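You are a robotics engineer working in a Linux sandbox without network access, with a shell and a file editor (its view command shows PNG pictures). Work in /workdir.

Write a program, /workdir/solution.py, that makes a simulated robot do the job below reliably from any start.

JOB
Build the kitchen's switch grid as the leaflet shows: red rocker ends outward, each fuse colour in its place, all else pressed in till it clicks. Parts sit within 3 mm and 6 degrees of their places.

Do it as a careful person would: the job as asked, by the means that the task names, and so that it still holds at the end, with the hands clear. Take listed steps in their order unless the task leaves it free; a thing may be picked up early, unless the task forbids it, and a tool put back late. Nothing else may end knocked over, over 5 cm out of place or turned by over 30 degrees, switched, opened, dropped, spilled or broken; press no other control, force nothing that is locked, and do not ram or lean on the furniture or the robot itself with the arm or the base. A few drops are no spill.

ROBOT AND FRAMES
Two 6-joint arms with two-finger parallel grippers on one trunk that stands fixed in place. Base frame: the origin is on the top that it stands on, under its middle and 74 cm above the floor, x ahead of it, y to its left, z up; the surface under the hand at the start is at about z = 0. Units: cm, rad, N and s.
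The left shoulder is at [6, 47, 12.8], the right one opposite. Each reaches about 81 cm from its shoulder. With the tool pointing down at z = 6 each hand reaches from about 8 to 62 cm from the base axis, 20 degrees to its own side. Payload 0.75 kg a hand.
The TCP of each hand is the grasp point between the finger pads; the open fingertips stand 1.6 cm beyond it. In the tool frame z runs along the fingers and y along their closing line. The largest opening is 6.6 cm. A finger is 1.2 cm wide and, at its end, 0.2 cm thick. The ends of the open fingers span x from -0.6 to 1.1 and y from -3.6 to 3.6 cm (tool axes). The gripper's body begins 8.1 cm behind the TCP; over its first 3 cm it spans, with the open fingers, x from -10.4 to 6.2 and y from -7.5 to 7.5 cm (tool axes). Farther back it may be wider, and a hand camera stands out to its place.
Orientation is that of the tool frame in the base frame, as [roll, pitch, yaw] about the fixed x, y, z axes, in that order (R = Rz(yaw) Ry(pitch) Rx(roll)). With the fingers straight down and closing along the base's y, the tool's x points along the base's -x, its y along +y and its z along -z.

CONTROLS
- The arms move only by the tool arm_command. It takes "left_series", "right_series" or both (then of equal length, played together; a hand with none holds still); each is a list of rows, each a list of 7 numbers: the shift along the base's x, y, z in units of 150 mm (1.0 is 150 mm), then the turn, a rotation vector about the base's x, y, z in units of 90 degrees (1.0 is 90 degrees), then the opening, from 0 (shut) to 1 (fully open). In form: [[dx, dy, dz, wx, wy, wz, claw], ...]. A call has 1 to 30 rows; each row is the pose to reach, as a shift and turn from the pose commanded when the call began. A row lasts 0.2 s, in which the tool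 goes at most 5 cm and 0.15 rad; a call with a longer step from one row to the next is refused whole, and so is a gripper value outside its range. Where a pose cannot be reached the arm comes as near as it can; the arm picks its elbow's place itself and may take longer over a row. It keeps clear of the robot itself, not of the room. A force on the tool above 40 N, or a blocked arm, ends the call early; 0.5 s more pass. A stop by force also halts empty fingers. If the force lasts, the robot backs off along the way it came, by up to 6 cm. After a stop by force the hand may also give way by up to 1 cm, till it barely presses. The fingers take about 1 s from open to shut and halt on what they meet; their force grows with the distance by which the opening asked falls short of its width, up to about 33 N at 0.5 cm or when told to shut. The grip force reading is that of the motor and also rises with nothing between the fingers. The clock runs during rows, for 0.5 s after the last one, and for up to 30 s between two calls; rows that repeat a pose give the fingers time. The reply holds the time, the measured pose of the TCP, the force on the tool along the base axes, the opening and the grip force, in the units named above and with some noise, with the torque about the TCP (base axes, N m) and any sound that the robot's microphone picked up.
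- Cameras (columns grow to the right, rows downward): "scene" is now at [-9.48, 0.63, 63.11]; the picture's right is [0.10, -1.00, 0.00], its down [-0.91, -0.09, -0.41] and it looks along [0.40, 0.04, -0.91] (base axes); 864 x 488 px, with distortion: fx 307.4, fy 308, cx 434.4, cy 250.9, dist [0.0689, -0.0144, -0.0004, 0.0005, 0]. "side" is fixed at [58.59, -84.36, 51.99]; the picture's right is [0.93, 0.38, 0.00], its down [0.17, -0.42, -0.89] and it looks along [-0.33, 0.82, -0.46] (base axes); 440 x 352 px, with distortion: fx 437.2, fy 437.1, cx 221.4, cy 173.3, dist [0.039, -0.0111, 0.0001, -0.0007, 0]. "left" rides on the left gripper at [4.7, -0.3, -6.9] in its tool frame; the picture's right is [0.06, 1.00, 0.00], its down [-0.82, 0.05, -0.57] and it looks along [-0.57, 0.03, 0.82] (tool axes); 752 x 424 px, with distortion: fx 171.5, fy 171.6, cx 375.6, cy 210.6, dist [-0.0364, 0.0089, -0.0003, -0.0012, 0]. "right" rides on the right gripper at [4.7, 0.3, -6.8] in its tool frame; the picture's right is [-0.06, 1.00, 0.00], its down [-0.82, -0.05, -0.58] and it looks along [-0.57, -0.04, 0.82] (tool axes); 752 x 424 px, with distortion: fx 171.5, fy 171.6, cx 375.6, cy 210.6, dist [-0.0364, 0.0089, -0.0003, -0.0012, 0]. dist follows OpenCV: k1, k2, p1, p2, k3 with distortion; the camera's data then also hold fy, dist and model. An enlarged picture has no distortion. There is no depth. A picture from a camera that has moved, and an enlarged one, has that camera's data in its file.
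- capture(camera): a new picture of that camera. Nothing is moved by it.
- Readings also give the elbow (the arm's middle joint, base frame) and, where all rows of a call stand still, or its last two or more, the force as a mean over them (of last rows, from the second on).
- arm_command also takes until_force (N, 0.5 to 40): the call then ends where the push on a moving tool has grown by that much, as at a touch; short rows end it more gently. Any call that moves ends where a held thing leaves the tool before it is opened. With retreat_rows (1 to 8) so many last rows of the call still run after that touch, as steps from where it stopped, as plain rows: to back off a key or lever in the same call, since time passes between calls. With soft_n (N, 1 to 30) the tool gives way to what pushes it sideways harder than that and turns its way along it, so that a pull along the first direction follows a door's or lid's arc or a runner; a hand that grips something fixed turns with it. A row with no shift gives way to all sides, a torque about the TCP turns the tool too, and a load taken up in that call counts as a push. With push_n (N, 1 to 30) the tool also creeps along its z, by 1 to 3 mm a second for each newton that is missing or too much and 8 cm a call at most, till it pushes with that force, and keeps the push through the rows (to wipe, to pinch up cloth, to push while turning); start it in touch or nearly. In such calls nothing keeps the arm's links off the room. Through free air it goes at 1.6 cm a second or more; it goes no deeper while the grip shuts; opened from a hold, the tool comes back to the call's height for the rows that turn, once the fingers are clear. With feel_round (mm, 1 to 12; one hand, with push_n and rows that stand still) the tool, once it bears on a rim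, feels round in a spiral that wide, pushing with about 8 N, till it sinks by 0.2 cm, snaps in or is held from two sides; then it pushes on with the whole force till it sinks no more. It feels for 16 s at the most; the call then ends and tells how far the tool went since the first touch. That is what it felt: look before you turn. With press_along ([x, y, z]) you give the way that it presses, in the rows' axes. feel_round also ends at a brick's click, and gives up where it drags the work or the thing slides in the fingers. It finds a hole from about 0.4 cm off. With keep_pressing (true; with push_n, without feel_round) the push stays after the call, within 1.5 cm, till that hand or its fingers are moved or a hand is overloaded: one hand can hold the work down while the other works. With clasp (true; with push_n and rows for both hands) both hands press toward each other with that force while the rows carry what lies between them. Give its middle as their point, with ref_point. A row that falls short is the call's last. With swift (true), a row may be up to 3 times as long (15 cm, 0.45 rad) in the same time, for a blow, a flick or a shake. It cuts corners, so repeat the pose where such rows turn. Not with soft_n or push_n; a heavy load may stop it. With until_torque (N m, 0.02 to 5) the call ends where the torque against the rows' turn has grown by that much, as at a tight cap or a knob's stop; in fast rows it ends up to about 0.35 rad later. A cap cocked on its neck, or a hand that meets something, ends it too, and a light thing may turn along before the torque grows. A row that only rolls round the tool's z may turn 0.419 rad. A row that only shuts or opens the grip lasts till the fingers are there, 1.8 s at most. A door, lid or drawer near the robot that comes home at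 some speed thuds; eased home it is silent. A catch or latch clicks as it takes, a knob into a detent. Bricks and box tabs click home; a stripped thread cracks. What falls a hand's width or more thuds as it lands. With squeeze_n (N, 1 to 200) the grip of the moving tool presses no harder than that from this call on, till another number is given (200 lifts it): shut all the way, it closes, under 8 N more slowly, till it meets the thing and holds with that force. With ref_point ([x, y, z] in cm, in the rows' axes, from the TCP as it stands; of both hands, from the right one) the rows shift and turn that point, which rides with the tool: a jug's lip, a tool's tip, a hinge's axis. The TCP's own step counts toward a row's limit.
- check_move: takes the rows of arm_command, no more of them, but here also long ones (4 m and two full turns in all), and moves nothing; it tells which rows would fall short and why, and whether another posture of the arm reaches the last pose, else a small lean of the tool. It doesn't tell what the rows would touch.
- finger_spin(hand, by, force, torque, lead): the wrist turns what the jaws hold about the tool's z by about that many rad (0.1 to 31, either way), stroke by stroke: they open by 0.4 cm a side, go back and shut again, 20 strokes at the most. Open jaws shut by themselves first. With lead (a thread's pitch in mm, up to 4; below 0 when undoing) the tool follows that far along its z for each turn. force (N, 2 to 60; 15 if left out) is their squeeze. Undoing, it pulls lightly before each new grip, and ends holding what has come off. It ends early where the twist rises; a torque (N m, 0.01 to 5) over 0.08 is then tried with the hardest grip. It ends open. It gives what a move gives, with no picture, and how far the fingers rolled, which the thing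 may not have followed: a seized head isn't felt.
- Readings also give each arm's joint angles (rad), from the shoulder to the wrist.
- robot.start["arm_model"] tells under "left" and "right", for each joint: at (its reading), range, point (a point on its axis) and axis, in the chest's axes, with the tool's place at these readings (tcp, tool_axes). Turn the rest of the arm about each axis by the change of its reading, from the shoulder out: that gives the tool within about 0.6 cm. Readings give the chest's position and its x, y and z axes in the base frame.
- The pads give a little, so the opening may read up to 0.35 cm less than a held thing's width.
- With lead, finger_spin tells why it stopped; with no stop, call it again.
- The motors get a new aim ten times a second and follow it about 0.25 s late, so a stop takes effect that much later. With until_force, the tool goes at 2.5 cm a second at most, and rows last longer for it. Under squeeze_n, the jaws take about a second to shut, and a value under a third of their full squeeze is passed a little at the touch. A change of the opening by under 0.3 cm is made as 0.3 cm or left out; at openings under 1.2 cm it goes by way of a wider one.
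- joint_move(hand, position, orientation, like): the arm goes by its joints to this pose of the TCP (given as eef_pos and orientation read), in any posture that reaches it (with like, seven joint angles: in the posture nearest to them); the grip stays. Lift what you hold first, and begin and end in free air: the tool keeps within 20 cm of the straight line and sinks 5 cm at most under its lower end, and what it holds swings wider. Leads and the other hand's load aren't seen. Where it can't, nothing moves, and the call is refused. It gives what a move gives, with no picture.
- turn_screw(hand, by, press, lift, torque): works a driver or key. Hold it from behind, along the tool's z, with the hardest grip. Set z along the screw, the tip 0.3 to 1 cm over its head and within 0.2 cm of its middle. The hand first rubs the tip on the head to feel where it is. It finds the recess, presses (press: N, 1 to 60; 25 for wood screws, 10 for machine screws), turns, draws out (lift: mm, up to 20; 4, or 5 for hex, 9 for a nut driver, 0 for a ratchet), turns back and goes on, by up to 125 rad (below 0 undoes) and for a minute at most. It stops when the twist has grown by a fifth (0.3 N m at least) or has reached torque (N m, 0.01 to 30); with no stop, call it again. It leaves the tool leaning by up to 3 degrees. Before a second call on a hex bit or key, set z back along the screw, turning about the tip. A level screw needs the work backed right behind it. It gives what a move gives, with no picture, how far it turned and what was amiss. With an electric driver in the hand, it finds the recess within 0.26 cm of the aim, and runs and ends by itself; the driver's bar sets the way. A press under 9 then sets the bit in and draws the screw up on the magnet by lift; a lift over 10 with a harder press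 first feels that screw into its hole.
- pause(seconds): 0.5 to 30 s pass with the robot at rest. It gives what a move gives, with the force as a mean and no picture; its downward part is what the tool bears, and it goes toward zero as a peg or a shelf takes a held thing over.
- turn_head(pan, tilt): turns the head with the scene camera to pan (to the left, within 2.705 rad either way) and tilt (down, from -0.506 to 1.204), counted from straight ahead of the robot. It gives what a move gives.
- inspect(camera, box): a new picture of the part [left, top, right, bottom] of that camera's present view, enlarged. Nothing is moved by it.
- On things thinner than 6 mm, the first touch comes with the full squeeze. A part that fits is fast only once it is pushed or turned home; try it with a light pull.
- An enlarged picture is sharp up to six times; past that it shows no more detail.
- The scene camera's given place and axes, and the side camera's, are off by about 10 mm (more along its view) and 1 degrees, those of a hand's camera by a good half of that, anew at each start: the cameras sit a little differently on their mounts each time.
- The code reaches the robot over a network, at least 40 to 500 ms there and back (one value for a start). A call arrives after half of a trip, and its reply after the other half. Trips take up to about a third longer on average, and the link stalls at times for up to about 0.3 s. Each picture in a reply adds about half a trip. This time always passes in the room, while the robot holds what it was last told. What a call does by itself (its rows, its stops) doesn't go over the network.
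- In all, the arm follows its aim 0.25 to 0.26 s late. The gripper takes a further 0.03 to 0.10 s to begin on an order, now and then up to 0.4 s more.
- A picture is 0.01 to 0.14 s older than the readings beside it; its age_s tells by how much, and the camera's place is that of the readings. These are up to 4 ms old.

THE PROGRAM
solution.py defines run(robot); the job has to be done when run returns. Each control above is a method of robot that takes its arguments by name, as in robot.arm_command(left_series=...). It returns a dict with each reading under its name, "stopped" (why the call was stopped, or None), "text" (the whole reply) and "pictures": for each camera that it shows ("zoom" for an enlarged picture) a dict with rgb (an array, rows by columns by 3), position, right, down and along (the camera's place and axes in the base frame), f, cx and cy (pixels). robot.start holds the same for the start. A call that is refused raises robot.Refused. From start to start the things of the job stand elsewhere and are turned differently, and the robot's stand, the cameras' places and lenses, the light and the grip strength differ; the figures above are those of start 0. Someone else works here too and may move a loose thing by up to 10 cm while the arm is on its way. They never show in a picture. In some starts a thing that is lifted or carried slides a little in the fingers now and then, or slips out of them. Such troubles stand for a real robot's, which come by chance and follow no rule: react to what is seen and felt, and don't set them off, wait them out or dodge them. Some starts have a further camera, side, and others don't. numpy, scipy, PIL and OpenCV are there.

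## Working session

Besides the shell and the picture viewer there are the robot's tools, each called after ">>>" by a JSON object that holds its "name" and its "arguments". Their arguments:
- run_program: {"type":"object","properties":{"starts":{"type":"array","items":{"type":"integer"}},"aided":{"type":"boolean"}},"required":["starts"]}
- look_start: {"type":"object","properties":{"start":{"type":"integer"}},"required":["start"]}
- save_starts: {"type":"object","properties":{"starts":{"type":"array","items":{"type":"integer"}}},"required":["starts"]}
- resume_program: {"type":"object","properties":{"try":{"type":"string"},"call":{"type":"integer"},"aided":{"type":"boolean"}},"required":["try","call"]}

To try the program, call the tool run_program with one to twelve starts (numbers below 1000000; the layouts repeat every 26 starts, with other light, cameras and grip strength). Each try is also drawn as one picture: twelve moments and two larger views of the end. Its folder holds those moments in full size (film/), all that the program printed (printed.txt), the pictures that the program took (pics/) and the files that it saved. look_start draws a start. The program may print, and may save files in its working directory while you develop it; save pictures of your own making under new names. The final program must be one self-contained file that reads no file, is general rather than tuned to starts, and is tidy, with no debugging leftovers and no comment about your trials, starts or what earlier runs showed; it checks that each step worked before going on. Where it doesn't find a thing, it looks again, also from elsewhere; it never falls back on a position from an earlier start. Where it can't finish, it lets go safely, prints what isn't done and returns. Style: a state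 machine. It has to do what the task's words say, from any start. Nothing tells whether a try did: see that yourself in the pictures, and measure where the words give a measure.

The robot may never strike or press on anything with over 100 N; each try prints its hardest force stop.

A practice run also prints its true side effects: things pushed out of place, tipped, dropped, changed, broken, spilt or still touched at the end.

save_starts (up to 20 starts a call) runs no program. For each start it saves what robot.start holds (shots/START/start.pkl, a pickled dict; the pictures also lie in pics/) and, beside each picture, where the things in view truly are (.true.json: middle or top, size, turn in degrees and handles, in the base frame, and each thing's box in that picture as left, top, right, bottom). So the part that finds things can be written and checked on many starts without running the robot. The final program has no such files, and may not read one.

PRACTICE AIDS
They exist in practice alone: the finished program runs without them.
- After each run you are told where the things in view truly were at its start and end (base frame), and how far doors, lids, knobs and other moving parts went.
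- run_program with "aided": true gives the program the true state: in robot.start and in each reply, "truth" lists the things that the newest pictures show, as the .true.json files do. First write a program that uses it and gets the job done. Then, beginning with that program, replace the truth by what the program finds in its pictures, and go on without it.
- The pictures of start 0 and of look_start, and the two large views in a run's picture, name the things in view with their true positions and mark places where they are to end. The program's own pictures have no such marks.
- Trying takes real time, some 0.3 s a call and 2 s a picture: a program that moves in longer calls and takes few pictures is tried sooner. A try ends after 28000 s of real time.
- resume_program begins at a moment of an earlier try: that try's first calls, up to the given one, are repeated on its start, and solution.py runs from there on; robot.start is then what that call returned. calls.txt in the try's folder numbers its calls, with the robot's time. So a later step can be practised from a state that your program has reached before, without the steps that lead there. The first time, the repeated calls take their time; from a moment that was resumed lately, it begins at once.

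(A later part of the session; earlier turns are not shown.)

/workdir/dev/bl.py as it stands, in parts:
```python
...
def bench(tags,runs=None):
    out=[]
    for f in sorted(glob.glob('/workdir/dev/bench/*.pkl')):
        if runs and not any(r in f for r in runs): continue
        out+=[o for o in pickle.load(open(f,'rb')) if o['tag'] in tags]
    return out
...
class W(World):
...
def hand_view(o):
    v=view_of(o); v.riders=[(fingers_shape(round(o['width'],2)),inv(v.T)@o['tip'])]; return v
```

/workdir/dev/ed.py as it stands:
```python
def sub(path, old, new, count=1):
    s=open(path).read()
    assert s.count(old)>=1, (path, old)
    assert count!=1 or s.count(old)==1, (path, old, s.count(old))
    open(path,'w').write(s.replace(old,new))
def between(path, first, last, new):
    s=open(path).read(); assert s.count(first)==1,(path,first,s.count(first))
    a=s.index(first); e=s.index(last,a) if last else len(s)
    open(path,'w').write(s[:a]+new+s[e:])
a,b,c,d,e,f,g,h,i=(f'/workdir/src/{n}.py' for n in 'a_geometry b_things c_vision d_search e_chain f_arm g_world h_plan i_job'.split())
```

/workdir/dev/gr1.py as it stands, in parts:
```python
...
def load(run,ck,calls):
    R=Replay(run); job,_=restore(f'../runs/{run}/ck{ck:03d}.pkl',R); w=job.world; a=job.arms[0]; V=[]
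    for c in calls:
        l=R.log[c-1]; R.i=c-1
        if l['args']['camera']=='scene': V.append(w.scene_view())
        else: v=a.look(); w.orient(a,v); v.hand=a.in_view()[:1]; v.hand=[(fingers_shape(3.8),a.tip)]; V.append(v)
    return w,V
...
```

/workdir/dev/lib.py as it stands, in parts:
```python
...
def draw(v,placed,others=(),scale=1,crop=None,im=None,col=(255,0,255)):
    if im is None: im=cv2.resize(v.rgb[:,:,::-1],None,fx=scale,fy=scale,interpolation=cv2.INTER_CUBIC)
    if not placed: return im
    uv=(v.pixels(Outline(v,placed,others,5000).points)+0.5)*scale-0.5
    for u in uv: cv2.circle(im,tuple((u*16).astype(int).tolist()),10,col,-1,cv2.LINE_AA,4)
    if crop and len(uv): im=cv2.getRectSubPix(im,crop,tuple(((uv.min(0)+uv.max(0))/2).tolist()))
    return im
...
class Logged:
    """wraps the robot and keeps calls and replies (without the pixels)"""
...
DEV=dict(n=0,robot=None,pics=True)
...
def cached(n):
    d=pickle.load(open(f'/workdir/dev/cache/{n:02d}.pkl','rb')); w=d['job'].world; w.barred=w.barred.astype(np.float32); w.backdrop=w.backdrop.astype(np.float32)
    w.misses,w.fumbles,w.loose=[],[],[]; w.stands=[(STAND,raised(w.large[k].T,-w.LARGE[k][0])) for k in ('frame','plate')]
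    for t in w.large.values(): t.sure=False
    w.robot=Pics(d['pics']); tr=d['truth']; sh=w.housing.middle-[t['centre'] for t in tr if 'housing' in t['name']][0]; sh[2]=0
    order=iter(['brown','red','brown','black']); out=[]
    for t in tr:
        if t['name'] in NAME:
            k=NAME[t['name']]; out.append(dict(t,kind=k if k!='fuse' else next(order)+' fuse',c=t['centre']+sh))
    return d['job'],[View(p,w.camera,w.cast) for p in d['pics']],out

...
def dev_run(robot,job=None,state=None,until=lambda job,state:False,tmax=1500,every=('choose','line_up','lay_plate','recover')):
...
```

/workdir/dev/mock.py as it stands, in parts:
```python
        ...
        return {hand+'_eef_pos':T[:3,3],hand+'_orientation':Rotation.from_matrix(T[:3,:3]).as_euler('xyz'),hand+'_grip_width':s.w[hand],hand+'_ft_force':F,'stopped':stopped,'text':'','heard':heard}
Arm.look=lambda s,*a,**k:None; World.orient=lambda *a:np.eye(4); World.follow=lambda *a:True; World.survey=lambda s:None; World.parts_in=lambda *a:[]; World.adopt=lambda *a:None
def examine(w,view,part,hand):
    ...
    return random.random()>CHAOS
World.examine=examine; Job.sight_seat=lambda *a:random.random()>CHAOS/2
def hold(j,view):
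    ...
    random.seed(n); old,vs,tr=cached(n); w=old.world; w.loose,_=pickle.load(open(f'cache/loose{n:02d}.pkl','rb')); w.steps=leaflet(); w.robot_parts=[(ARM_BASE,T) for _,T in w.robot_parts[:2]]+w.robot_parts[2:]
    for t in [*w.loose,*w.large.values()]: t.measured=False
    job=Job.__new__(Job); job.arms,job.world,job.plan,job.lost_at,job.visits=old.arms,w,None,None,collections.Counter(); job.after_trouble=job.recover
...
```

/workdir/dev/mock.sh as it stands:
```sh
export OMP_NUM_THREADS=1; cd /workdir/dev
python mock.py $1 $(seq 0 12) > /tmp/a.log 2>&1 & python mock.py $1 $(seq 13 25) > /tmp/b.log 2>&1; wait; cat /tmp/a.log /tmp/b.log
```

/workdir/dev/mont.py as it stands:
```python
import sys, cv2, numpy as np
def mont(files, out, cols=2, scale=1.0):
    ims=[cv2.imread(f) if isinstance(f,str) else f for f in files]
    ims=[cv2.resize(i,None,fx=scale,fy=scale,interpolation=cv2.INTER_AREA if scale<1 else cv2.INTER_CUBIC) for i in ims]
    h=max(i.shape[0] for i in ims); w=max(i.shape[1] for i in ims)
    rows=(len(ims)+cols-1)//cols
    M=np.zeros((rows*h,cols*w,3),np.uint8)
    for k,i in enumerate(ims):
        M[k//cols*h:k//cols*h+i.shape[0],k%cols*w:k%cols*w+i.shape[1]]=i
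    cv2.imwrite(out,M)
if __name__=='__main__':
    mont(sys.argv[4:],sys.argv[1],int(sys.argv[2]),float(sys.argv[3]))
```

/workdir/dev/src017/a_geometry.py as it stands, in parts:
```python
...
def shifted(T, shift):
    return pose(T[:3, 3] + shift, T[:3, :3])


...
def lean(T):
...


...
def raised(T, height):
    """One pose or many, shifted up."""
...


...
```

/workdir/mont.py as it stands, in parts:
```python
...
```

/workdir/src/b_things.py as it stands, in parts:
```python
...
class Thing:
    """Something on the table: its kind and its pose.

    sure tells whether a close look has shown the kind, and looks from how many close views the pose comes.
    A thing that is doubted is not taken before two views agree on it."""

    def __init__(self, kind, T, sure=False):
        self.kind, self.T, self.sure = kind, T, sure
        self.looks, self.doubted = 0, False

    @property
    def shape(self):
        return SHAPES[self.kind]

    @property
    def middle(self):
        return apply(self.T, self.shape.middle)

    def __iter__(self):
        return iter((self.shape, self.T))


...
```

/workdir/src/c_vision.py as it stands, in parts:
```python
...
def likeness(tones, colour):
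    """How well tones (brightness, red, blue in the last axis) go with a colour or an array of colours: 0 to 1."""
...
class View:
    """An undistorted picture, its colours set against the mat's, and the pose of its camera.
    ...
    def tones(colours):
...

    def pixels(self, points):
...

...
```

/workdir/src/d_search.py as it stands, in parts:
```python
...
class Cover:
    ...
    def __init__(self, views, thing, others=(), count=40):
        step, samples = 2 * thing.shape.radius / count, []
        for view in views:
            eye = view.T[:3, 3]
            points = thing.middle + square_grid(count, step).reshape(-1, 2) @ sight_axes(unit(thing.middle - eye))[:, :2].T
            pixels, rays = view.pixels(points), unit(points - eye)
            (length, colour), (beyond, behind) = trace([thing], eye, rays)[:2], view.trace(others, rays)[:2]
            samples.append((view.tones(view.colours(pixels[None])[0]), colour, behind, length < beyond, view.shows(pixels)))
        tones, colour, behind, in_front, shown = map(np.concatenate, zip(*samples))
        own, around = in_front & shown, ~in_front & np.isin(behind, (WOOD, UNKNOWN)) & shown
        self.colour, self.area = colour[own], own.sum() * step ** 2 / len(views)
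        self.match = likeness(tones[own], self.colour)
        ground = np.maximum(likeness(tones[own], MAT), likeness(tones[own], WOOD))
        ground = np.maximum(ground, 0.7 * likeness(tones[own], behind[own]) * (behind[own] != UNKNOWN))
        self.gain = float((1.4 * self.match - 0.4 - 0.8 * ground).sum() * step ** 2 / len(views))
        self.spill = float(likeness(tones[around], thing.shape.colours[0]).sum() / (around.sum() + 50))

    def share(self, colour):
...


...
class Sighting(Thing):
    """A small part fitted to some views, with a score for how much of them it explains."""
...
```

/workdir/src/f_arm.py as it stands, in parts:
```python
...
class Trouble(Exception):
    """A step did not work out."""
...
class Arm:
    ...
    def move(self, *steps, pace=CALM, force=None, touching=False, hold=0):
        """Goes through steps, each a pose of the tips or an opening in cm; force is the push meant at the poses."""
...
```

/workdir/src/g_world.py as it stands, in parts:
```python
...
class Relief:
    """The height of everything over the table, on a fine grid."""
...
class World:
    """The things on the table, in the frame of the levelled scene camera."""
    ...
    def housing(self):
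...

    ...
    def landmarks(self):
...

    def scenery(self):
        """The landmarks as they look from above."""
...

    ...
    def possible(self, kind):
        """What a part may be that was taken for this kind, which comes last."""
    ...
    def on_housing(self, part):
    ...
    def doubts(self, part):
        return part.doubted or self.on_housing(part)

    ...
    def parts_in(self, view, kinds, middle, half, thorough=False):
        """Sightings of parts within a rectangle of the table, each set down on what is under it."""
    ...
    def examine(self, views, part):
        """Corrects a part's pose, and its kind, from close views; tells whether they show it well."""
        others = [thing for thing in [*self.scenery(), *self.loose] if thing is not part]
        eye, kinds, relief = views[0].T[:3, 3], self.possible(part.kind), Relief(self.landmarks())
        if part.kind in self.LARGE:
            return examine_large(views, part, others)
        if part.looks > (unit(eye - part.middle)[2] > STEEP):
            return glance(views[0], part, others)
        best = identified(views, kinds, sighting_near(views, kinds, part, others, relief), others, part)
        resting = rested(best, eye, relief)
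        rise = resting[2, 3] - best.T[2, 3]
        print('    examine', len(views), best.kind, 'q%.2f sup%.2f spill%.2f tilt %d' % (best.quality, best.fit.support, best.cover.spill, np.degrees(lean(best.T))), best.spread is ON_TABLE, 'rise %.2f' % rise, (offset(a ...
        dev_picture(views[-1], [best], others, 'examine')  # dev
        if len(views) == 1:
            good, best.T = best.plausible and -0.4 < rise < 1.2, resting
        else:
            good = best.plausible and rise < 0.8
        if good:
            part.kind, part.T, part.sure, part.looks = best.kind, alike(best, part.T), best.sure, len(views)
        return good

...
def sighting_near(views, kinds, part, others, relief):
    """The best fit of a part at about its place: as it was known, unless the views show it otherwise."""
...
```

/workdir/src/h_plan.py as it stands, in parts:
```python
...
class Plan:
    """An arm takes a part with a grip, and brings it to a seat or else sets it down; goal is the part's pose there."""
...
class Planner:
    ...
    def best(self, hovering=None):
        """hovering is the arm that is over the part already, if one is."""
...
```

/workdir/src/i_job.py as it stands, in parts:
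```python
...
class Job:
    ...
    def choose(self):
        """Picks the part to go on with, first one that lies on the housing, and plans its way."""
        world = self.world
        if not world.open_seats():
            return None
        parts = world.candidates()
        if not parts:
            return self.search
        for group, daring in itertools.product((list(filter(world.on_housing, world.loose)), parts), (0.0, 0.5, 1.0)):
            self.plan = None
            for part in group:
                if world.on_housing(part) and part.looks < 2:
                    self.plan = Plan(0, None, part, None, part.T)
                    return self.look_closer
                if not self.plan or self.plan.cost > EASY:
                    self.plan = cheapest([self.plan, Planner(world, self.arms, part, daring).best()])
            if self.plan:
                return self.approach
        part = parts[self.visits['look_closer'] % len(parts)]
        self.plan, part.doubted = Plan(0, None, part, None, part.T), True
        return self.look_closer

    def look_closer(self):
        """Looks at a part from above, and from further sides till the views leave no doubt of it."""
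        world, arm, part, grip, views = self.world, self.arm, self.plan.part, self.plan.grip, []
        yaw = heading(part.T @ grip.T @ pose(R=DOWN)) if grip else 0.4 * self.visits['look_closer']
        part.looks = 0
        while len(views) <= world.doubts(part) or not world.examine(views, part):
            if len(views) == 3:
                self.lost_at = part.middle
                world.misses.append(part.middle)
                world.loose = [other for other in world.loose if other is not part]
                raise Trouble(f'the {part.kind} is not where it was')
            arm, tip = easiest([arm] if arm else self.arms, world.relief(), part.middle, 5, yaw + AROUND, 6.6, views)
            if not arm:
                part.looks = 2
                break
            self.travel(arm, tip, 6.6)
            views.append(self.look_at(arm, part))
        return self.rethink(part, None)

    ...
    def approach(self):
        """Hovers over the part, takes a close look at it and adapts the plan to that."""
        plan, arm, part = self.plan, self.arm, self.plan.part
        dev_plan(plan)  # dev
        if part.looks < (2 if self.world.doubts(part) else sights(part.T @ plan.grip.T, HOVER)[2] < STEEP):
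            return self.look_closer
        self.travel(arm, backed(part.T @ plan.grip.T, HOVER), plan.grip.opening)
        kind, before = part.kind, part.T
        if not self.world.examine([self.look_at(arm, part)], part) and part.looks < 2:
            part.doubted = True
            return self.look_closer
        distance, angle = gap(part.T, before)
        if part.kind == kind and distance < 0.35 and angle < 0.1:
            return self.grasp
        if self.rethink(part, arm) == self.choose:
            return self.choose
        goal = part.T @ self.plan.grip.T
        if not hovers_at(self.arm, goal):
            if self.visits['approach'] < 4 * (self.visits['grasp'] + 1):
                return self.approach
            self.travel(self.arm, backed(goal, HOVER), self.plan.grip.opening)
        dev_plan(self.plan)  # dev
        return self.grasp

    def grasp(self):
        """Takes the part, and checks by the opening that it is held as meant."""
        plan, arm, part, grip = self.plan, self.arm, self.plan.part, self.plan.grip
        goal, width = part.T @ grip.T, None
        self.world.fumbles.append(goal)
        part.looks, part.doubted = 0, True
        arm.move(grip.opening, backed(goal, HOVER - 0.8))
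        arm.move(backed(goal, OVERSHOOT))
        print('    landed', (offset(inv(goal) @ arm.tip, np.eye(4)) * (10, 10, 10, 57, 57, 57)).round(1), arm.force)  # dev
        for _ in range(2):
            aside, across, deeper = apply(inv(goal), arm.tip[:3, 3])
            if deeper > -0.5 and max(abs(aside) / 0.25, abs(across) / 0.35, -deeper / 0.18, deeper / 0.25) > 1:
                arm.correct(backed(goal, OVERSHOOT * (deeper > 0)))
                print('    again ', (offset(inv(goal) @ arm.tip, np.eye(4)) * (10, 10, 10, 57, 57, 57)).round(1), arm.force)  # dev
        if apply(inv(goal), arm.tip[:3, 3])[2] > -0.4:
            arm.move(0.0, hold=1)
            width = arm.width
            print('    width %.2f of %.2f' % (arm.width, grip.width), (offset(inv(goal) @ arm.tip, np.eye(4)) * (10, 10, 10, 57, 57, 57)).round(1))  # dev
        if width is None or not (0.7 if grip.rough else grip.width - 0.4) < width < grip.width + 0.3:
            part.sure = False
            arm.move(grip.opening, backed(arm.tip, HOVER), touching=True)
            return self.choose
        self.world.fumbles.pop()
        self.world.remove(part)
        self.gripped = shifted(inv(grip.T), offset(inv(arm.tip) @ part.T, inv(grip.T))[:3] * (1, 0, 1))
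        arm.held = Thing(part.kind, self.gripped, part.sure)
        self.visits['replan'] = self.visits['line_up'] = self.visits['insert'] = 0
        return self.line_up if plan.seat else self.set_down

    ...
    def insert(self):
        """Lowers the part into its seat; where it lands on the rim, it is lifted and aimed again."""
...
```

```bash
cd /workdir/dev; tail -4 /tmp/a.log | cut -c1-200; cat /tmp/a.log /tmp/b.log | grep "^   " | grep -v "^   59  [3-9]" | cut -c4-140 | awk 'NR%2==0'; grep -h "^63  40\|^52  4" /tmp/a.log | cut -c1-140
```

```text
52  342 OK  el [69] ang  0 tt  57 err [ 0.1 -0.5 -0. ] 1 holder q1.45 sup0.76 spill0.03 tilt 57 False rise 0.02  cpu 0.6
   52  344 OK  el [69, 29] ang 39 tt  57 err [-0.1 -1.   1.1] 2 holder q1.34 sup0.63 spill0.03 tilt 56 False rise -0.12  cpu 2.1
52  470 OK  el [70] ang  0 tt  86 err [-1.5 -0.3  0.4] 1 brown fuse q0.93 sup0.44 spill0.01 tilt 85 True rise 0.02  cpu 0.2
   52  472 OK  el [70, 26] ang 43 tt  86 err [-1.2 -0.1  0.3] 2 brown fuse q0.66 sup0.34 spill0.01 tilt 85 True rise -0.00  cpu 0.3
63  393 OK  el [64, 26] ang 38 tt  86 err [ 1.9 -0.5  0.2] 2 red fuse q1.48 sup0.60 spill0.06 tilt 85 True rise -0.00  cpu 0.7
67  374 OK  el [72, 75] ang  2 tt  86 err [ 2.7 -4.   0.2] 2 brown fuse q1.09 sup0.42 spill0.02 tilt 86 True rise -0.00  cpu 0.7
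52  344 OK  el [69, 29] ang 39 tt  57 err [-0.1 -1.   1.1] 2 holder q1.34 sup0.63 spill0.03 tilt 56 False rise -0.12  cpu 2.1
55  347 OK  el [72, 28] ang 44 tt  86 err [ 2.3 -0.5  0.2] 2 holder q1.26 sup0.57 spill0.04 tilt 86 True rise -0.00  cpu 1.3
59   75 OK  el [58, 17] ang 99 tt  90 err [ 0.1 -0.5  0.1] 2 grommet q0.84 sup0.30 spill0.04 tilt 90 False rise 0.02  cpu 1.1
59  221 OK  el [72, 83] ang 11 tt  53 err [-1.   0.3  0. ] 2 switch q1.13 sup0.46 spill0.04 tilt 55 False rise 0.05  cpu 1.3
63  408 OK  el [71] ang  0 tt  86 err [ 2.4 -0.7  0.2] 1 red fuse q1.23 sup0.22 spill0.12 tilt 85 True rise -0.00  cpu 0.4
52  470 OK  el [70] ang  0 tt  86 err [-1.5 -0.3  0.4] 1 brown fuse q0.93 sup0.44 spill0.01 tilt 85 True rise 0.02  cpu 0.2
```

```bash
cd /workdir/dev; cat > e4.py <<'EOF'
from bl import *
import io,contextlib
ims=[]
for spec in sys.argv[1:]:
    run,calls=spec.split(':'); B={o['call']:o for o in bench(['examine'],[run])}; os_=[B[int(c)] for c in calls.split(',')]
    o=os_[0]; vs=[hand_view(x) for x in os_]; w=W(o,o['part'].middle); part=Thing(o['part'].kind,o['part'].T.copy(),o['part'].sure)
    others=[*w.scenery(),*w.loose]; best=sighting_near(vs,w.possible(part.kind),part,others,Relief(w.landmarks()))
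    print(spec,best.kind,'q%.2f sup%.2f spill%.2f'%(best.quality,best.fit.support,best.cover.spill),'shares',{int(c):round(best.cover.share(c),2) for c in set(best.cover.colour)})
    for v in vs:
        for placed in ([],[best]): ims.append(cv2.getRectSubPix(draw(v,placed,others,3),(360,360),tuple((3*v.pixels(best.middle)).tolist())))
mont(ims,'/workdir/v/a.png',4,0.9)
EOF
python - <<'EOF'
from bl import *
for r in ('017_start53','017_start52'):
    print(r,[(o['call'],o['part'].kind[:3],o['part'].middle.round().astype(int).tolist()) for o in bench(['examine'],[r]) if 'fuse' in o['part'].kind][:24])
EOF
python e4.py 016_start63:408,410
```

```text
017_start53 [(387, 'bla', [22, -5, 2]), (401, 'red', [42, -7, 3]), (417, 'bro', [32, -33, 1]), (428, 'bro', [17, -10, 2]), (441, 'bro', [17, -26, 1]), (452, 'bro', [14, -28, 1]), (463, 'bro', [17, -10, 2]), (475, 'bro', [17, -10, 2]), (487, 'bro', [17, -10, 2]), (536, 'bro', [17, -10, 2]), (548, 'bro', [17, -10, 2]), (560, 'bro', [17, -10, 2]), (600, 'bro', [21, 11, 7]), (624, 'bro', [22, 5, 7]), (641, 'bro', [30, 14, 8]), (659, 'bro', [32, 6, 8]), (708, 'bro', [17, -10, 2])]
017_start52 [(431, 'red', [48, -15, 3]), (444, 'bro', [43, -36, 3]), (457, 'bla', [17, -27, 1]), (459, 'bro', [25, -13, 1]), (470, 'bro', [10, -19, 1]), (472, 'bro', [10, -19, 1]), (485, 'bla', [17, -27, 1]), (496, 'bla', [13, 18, 2])]
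016_start63:408,410 red fuse q1.12 sup0.16 spill0.14 shares {11: 0.77, 7: 0.88}
```

View /workdir/v/a.png

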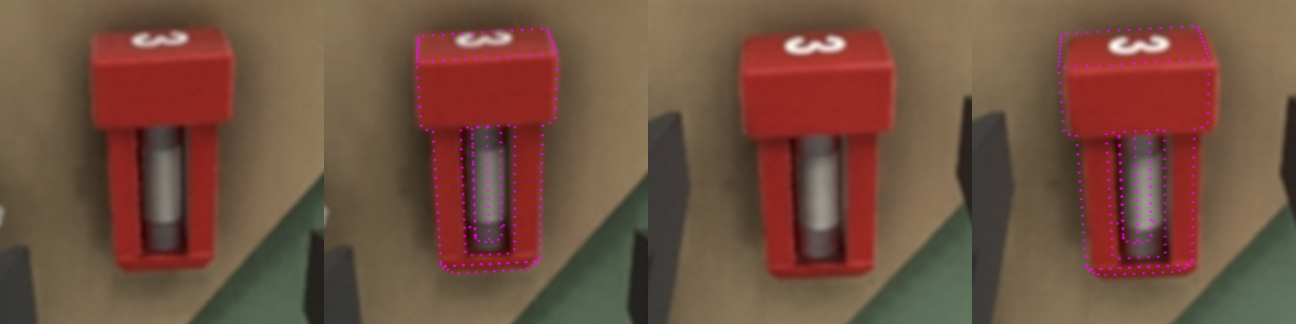

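```bash
cd /workdir/dev; python e4.py 017_start53:428 017_start53:463,536,708 017_start53:600 017_start53:641 017_start52:496
```

```text
017_start53:428 brown fuse q1.06 sup0.52 spill0.00 shares {8: 0.76, 11: 0.8}
017_start53:463,536,708 brown fuse q0.23 sup0.30 spill0.00 shares {8: 0.53, 11: 0.9}
017_start53:600 brown fuse q-0.90 sup0.04 spill0.07 shares {8: 0.01}
017_start53:641 brown fuse q-0.92 sup0.01 spill0.00 shares {8: 0.01}
017_start52:496 black fuse q1.10 sup0.43 spill0.04 shares {11: 0.66, 6: 0.77}
```

View /workdir/v/a.png

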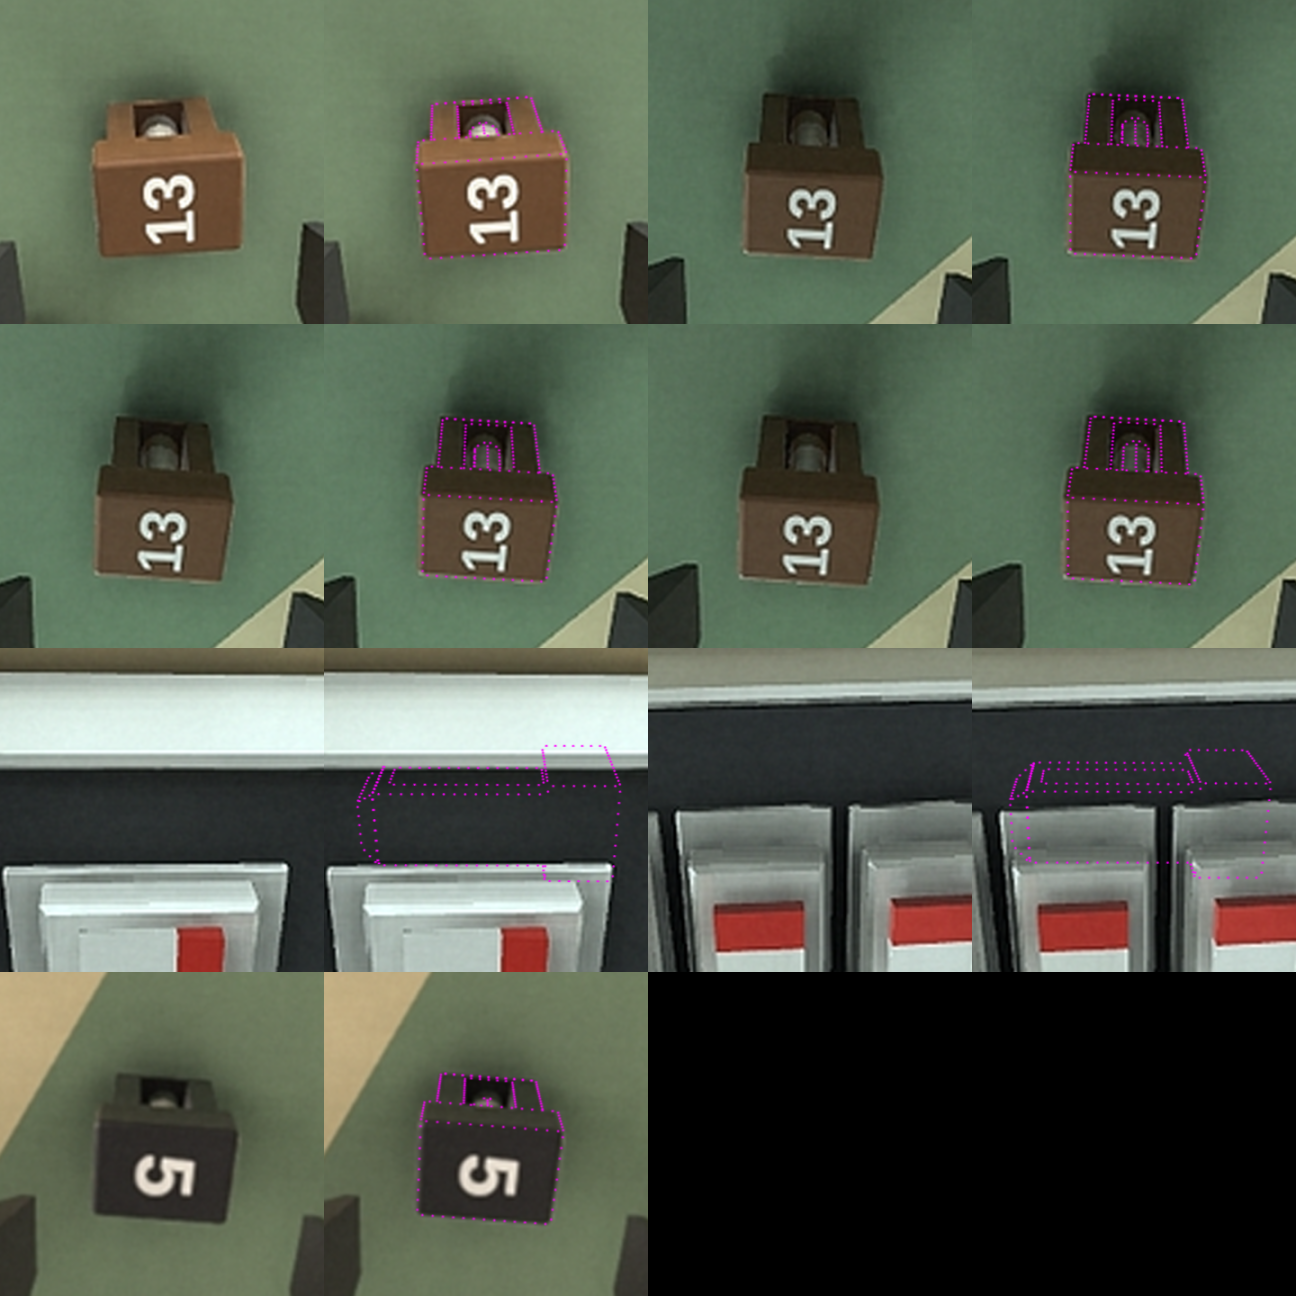

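```bash
cd /workdir; python - <<'EOF'
import sys; sys.path.insert(0,'dev')
from ed import *
sub(d,"""        ground = np.maximum(likeness(tones[own], MAT), likeness(tones[own], WOOD))
        ground = np.maximum(ground, 0.7 * likeness(tones[own], behind[own]) * (behind[own] != UNKNOWN))
""","""        ground = np.max([likeness(tones, MAT), likeness(tones, WOOD) * np.where(behind == WOOD, 1, 0.4),
                         0.7 * likeness(tones, behind) * (behind != UNKNOWN)], 0)[own]
""")
sub(g,"""            good = best.plausible and rise < 0.8
""","""            each = [Sighting([view], best.kind, best.T, others, 0.15, (0.07, 0.07, 0.07, 0.02, 0.02, 0.02)) for view in views]
            good = rise < 0.8 and sum(s.quality > 0.4 and s.fit.support > 0.18 for s in each) > 1
            print('    each', [(round(float(s.quality), 2), round(s.fit.support, 2)) for s in each])  # dev
""")
sub(b,'''    A thing that is doubted is not taken before two views agree on it."""''','''    After failures to see or to grip it, it is not taken before two views agree on it."""''')
sub(b,"self.looks, self.doubted = 0, False","self.looks = self.failures = 0")
sub(g,"return part.doubted or self.on_housing(part)","return part.failures > 0 or self.on_housing(part)")
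sub(i,"""        self.plan, part.doubted = Plan(0, None, part, None, part.T), True
""","""        self.plan, part.failures = Plan(0, None, part, None, part.T), max(part.failures, 1)
""")
sub(i,"""            part.doubted = True
""","""            part.failures += 1
""")
sub(i,"        part.looks, part.doubted = 0, True\n","        part.looks, part.failures = 0, part.failures + 1\n")
sub(i,"""            if len(views) == 3:
                self.lost_at = part.middle
                world.misses.append(part.middle)
                world.loose = [other for other in world.loose if other is not part]
                raise Trouble(f'the {part.kind} is not where it was')
""","""            if len(views) == 3 or (part.failures > 3 and part in world.loose):
                self.lost_at = part.middle
                world.misses.append(part.middle)
                world.loose = [other for other in world.loose if other is not part]
                raise Trouble(f'the {part.kind} is not where it was')
""")
EOF
cat dev/s8.sh dev/s8.py
```

```text
export OMP_NUM_THREADS=1; cd /workdir/dev
python s8.py $(seq 0 12) > /tmp/a.log 2>&1 & python s8.py $(seq 13 25) > /tmp/b.log 2>&1; wait; cat /tmp/a.log /tmp/b.log
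# survey vs truth on cached layouts
from lib import *
import io,contextlib
DEV['pics']=False; cv2.setNumThreads(1)
ns=[int(a) for a in sys.argv[1:]] or range(26)
tot=dict(ok=0,off=0,missed=0,false=0); Q=[]
for n in ns:
    job,vs,tr=cached(n); w=job.world; t0=time.process_time()
    with contextlib.redirect_stdout(io.StringIO()): w.survey()
    used=set(); out=[]
    P=np.array([s.middle[:2] for s in w.loose]); 
    for it in range(3):
        C=np.array([t['c'][:2] for t in tr]); D=np.linalg.norm(P[:,None]-C,axis=2); m=D.min(1)<(1.5,0.6,0.4)[it]
        a,b=P[m]@(1,1j),C[D.argmin(1)[m]]@(1,1j); r=((a-a.mean())*np.conj(b-b.mean())).sum(); r/=abs(r)
        for t in tr: z=(t['c'][:2]@(1,1j)-b.mean())*r+a.mean(); t['c'][:2]=z.real,z.imag
    for s in w.loose:
        k=min(range(len(tr)),key=lambda k:np.linalg.norm(tr[k]['c']-s.middle)); t=tr[k]; e=s.middle-t['c']
        d='%-10s q%.2f sup%.2f spill%.2f tilt %3d %s'%(s.kind,s.quality,s.fit.support,s.cover.spill,np.degrees(lean(s.T)),s.middle.round(1))
        if np.linalg.norm(e)>2 or k in used: tot['false']+=1; out.append('FALSE '+d); continue
        used.add(k); Q.append((s.kind,s.quality,s.fit.support,s.cover.spill))
        if np.linalg.norm(e)>0.5 or abs(np.degrees(lean(s.T))-t['tilt'])>8 or t['kind']!=s.kind: tot['off']+=1; out.append('off   '+d+' | %s %d %s'%(t['kind'],t['tilt'],e.round(1)))
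        else: tot['ok']+=1
    for k,t in enumerate(tr):
        if k not in used: tot['missed']+=1; out.append('MISS  %s %s tilt %d'%(t['kind'],t['c'].round(1),t['tilt']))
    for o in out: print(n,o)
    pickle.dump((w.loose,tr),open(f'cache/loose{n:02d}.pkl','wb'))
print(tot,'%.1fs'%(time.process_time()-t0))
for k in sorted({q[0] for q in Q}): print(k,np.percentile([q[1:] for q in Q if q[0]==k],(0,10,50,100),axis=0).T.round(2).tolist())
```

```bash
cd /workdir; sed -i 's/w.misses,w.fumbles,w.loose=\[\],\[\],\[\];/w.misses,w.fumbles,w.loose=[],[],[]; w.steps=leaflet();/; s/for t in w.large.values(): t.sure=False/for t in w.large.values(): t.sure=False; t.looks=t.failures=0/' dev/lib.py; bash dev/s8.sh | cut -c1-150
```

```text
7 off   switch     q1.01 sup0.39 spill0.05 tilt  52 [37.5 38.3  2.4] | switch 53 [-0.2 -0.3  0.5]
{'ok': 181, 'off': 1, 'missed': 0, 'false': 0} 14.6s
black fuse [[0.84, 0.88, 1.19, 1.39], [0.38, 0.42, 0.49, 0.66], [0.03, 0.04, 0.06, 0.1]]
brown fuse [[0.92, 1.05, 1.21, 1.45], [0.27, 0.38, 0.53, 0.73], [0.0, 0.01, 0.08, 0.21]]
grommet [[1.03, 1.13, 1.36, 1.48], [0.4, 0.48, 0.68, 0.81], [0.05, 0.07, 0.1, 0.15]]
holder [[1.19, 1.27, 1.35, 1.55], [0.46, 0.49, 0.57, 0.73], [0.01, 0.01, 0.03, 0.08]]
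red fuse [[1.22, 1.34, 1.42, 1.6], [0.36, 0.46, 0.52, 0.65], [0.04, 0.05, 0.07, 0.1]]
switch [[1.01, 1.27, 1.41, 1.6], [0.37, 0.46, 0.59, 0.79], [0.01, 0.02, 0.03, 0.05]]
20 off   grommet    q1.10 sup0.40 spill0.12 tilt 124 [17.8 16.9  1.4] | grommet 90 [-0.1  0.   0.1]
25 off   grommet    q1.09 sup0.45 spill0.07 tilt 101 [45.1  8.2  1.4] | grommet 62 [-0.2  0.   0.2]
25 off   brown fuse q0.94 sup0.40 spill0.09 tilt   0 [ 22.3 -43.9   1.8] | brown fuse 0 [ 0.6 -0.8 -1.2]
{'ok': 179, 'off': 3, 'missed': 0, 'false': 0} 15.5s
black fuse [[0.82, 0.96, 1.13, 1.35], [0.35, 0.39, 0.46, 0.58], [0.04, 0.04, 0.07, 0.13]]
brown fuse [[0.91, 0.93, 1.27, 1.42], [0.3, 0.37, 0.53, 0.72], [0.0, 0.0, 0.06, 0.17]]
grommet [[0.9, 1.09, 1.35, 1.44], [0.29, 0.42, 0.67, 0.76], [0.06, 0.07, 0.1, 0.17]]
holder [[1.18, 1.27, 1.41, 1.59], [0.46, 0.49, 0.63, 0.83], [0.01, 0.02, 0.03, 0.16]]
red fuse [[1.26, 1.29, 1.37, 1.57], [0.33, 0.46, 0.49, 0.68], [0.04, 0.04, 0.05, 0.08]]
switch [[1.15, 1.25, 1.39, 1.55], [0.4, 0.45, 0.6, 0.77], [0.02, 0.02, 0.03, 0.04]]
```

```bash
cd /workdir/dev; cat > v2.py <<'EOF'
from bl import *
marks,V=pickle.load(open('/tmp/c62.pkl','rb'))
o=dict(large={k:Thing(k,T) for k,T in marks[:4] if k in World.LARGE},seated=[Thing(k,T) for k,T in marks if k in('grommet','switch','frame')],loose=[]); o['large'].pop('frame',None)
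w=W(o); print([(k,T[:3,3].round(1)) for k,T in marks]); ims=[]; vs={}
for k,(rgb,T,f,centre,image,hand) in V.items():
    v=View.__new__(View); v.rgb,v.T,v.f,v.centre,v.image,v.white,v.size=rgb,T,f,centre,image,WHITE,np.array(rgb.shape[1::-1]); v.riders=[(s,inv(T)@U) for s,U in hand]; vs[k]=v
    if k not in(178,187,189,192): continue
    t0=time.process_time(); S=w.parts_in(v,('switch','holder'),w.housing.T[:2,3],(12,12),True)
    print(k,[(s.kind,s.middle.round(1),int(np.degrees(lean(s.T))),'q%.2f sup%.2f spill%.2f'%(s.quality,s.fit.support,s.cover.spill)) for s in S],round(time.process_time()-t0,1))
    ims.append(cv2.getRectSubPix(draw(v,S,w.scenery()),(500,400),tuple(v.pixels(w.housing.middle).tolist())))
mont(ims,'/workdir/v/a.png',2,1.0)
EOF
python v2.py
```

```text
[('housing', array([25.1,  8. ,  0. ])), ('switch board', array([35. , 34.9, -0. ])), ('fuse board', array([ 34.3, -17.1,  -0. ])), ('plate', array([ 40.6, -17.5,   2.7])), ('grommet', array([24.6, 11.3,  2. ])), ('grommet', array([25.5,  4.6,  2. ])), ('frame', array([25.1,  8. ,  6.4])), ('switch', array([28.3,  7. ,  6.4])), ('switch', array([28.7,  4.2,  6.4]))]
178 [('switch', array([27.8,  9.7,  8. ]), 29, 'q1.38 sup0.65 spill0.06')] 4.9
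187 [('switch', array([28.1,  9.8,  8.1]), 29, 'q1.46 sup0.73 spill0.00')] 2.9
189 [] 1.3
192 [] 0.3
```

```bash
cd /workdir; python - <<'EOF'
import sys; sys.path.insert(0,'dev')
from ed import *
m='dev/mock.py'
between(m,"Arm.look=lambda","World.examine=examine","""Arm.look=lambda s,*a,**k:type('V',(),dict(T=s.tip@s.mount))(); World.orient=lambda *a:np.eye(4); World.follow=lambda *a:True; World.parts_in=lambda *a:[]; World.adopt=lambda *a:None; World.scene_view=lambda *a:None
def survey(w):
    w.loose+=[p for p in w.gone if not any(p is q for q in w.loose)]; w.gone=[]
    for p in w.loose: p.failures=0
World.survey=survey
def examine(w,views,part):
    if random.random()<2*CHAOS: part.T=shifted(part.T,(0.4,0,0))
    ok=random.random()>2*CHAOS
    if ok: part.looks=max(part.looks,len(views))
    return ok
lc=Job.look_closer
def look_closer(j):
    try: return lc(j)
    except Trouble:
        if j.plan.part.kind not in World.LARGE: j.world.gone.append(j.plan.part)
        raise
Job.look_closer=look_closer
""")
sub(m,"t.measured=False","t.looks=t.failures=0; w.gone=[]")
EOF
bash dev/mock.sh | cut -c1-200 | awk '{ if ($0 ~ /is built$/) {n++; p+=$9; l+=$11} else print } END {print n, "built; picks", p, "looks", l}'
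```

```text
   146 approach HIT 0.2 at [18.3 43.6  3.9][32. 13. 11.][18. 44.  4.]
26 built; picks 701 looks 14
```

```bash
cd /workdir; bash dev/mock.sh -c | cut -c1-200 | awk '{ if ($0 ~ /is built$/) {n++; p+=$9; l+=$11} else print } END {print n, "built; picks", p, "looks", l}'
```

```text
   328 approach HIT 0.2 at [ 40.2 -13.4   3.2][ 42. -15.   7.][ 40. -13.   3.]
   185 approach HIT 0.2 at [18.3 43.6  3.9][28.  9. 11.][18. 44.  4.]
   188 approach HIT 0.2 at [18.2 43.5  3.8][20. 45.  9.][18. 44.  4.]
26 built; picks 819 looks 304
```

```bash
cd /workdir; cat > dev/chaos.py <<'EOF'
# practice only: lets parts fall over the housing, to exercise the recovery
import sys; sys.path.insert(0,'/workdir/dev')
from lib import *
import random
def run(robot):
    robot=DEV['robot']=Logged(robot); rnd=random.Random(int(1000*abs(robot.start['left_eef_pos'][0]))); done=collections.Counter()
    chance={'grommet':0.35,'frame':0.4,'switch':0.3,'holder':0.3,'plate':0.5}
    def wrap(name):
        f=getattr(Job,name)
        def g(job):
            arm=job.arm; kind=arm.held.kind; key=kind if kind in chance else 'fuse'
            if done[key]<(2 if key=='fuse' else 1) and job.visits[name]==1 and rnd.random()<chance.get(kind,0.4):
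                done[key]+=1; r=rnd.choice((0.5,1.5,4.0)); shift=np.array([rnd.uniform(-r,r),rnd.uniform(-r,r),0]); up=rnd.uniform(1.5,4)+3*(kind=='grommet')
                print('  CHAOS drop',kind,shift.round(1),round(up,1)); tip=raised(arm.tip,up); arm.move(tip,shifted(tip,shift))
                arm.move(min(arm.width+(0.9 if kind in World.LARGE else 1.5),6.6),hold=3); arm.move(raised(arm.tip,2.5))
                raise Trouble('dropped on purpose')
            return f(job)
        g.__name__=name; setattr(Job,name,g)
    wrap('insert'); wrap('lay_plate')
    dev_run(robot,tmax=1700)
EOF
cp dev/chaos.py solution.py; rm -rf dev/src018; cp -r src dev/src018; grep -n "arm.move(0.0, hold=1)" -B4 -A3 src/i_job.py | sed -n 10,22p
```

```text
466-        for arm in self.arms:
467-            if arm.tip[2, 3] < 12:
468-                arm.move(*([] if arm.held else [min(arm.width + 0.8, 6.6)]), raised(arm.tip, 3.5), touching=True)
469-            if arm.held:
470:                arm.move(0.0, hold=1)
471-                self.still_holds()
472-            self.park(arm)
473-        for thing in list(self.world.large.values()):
```

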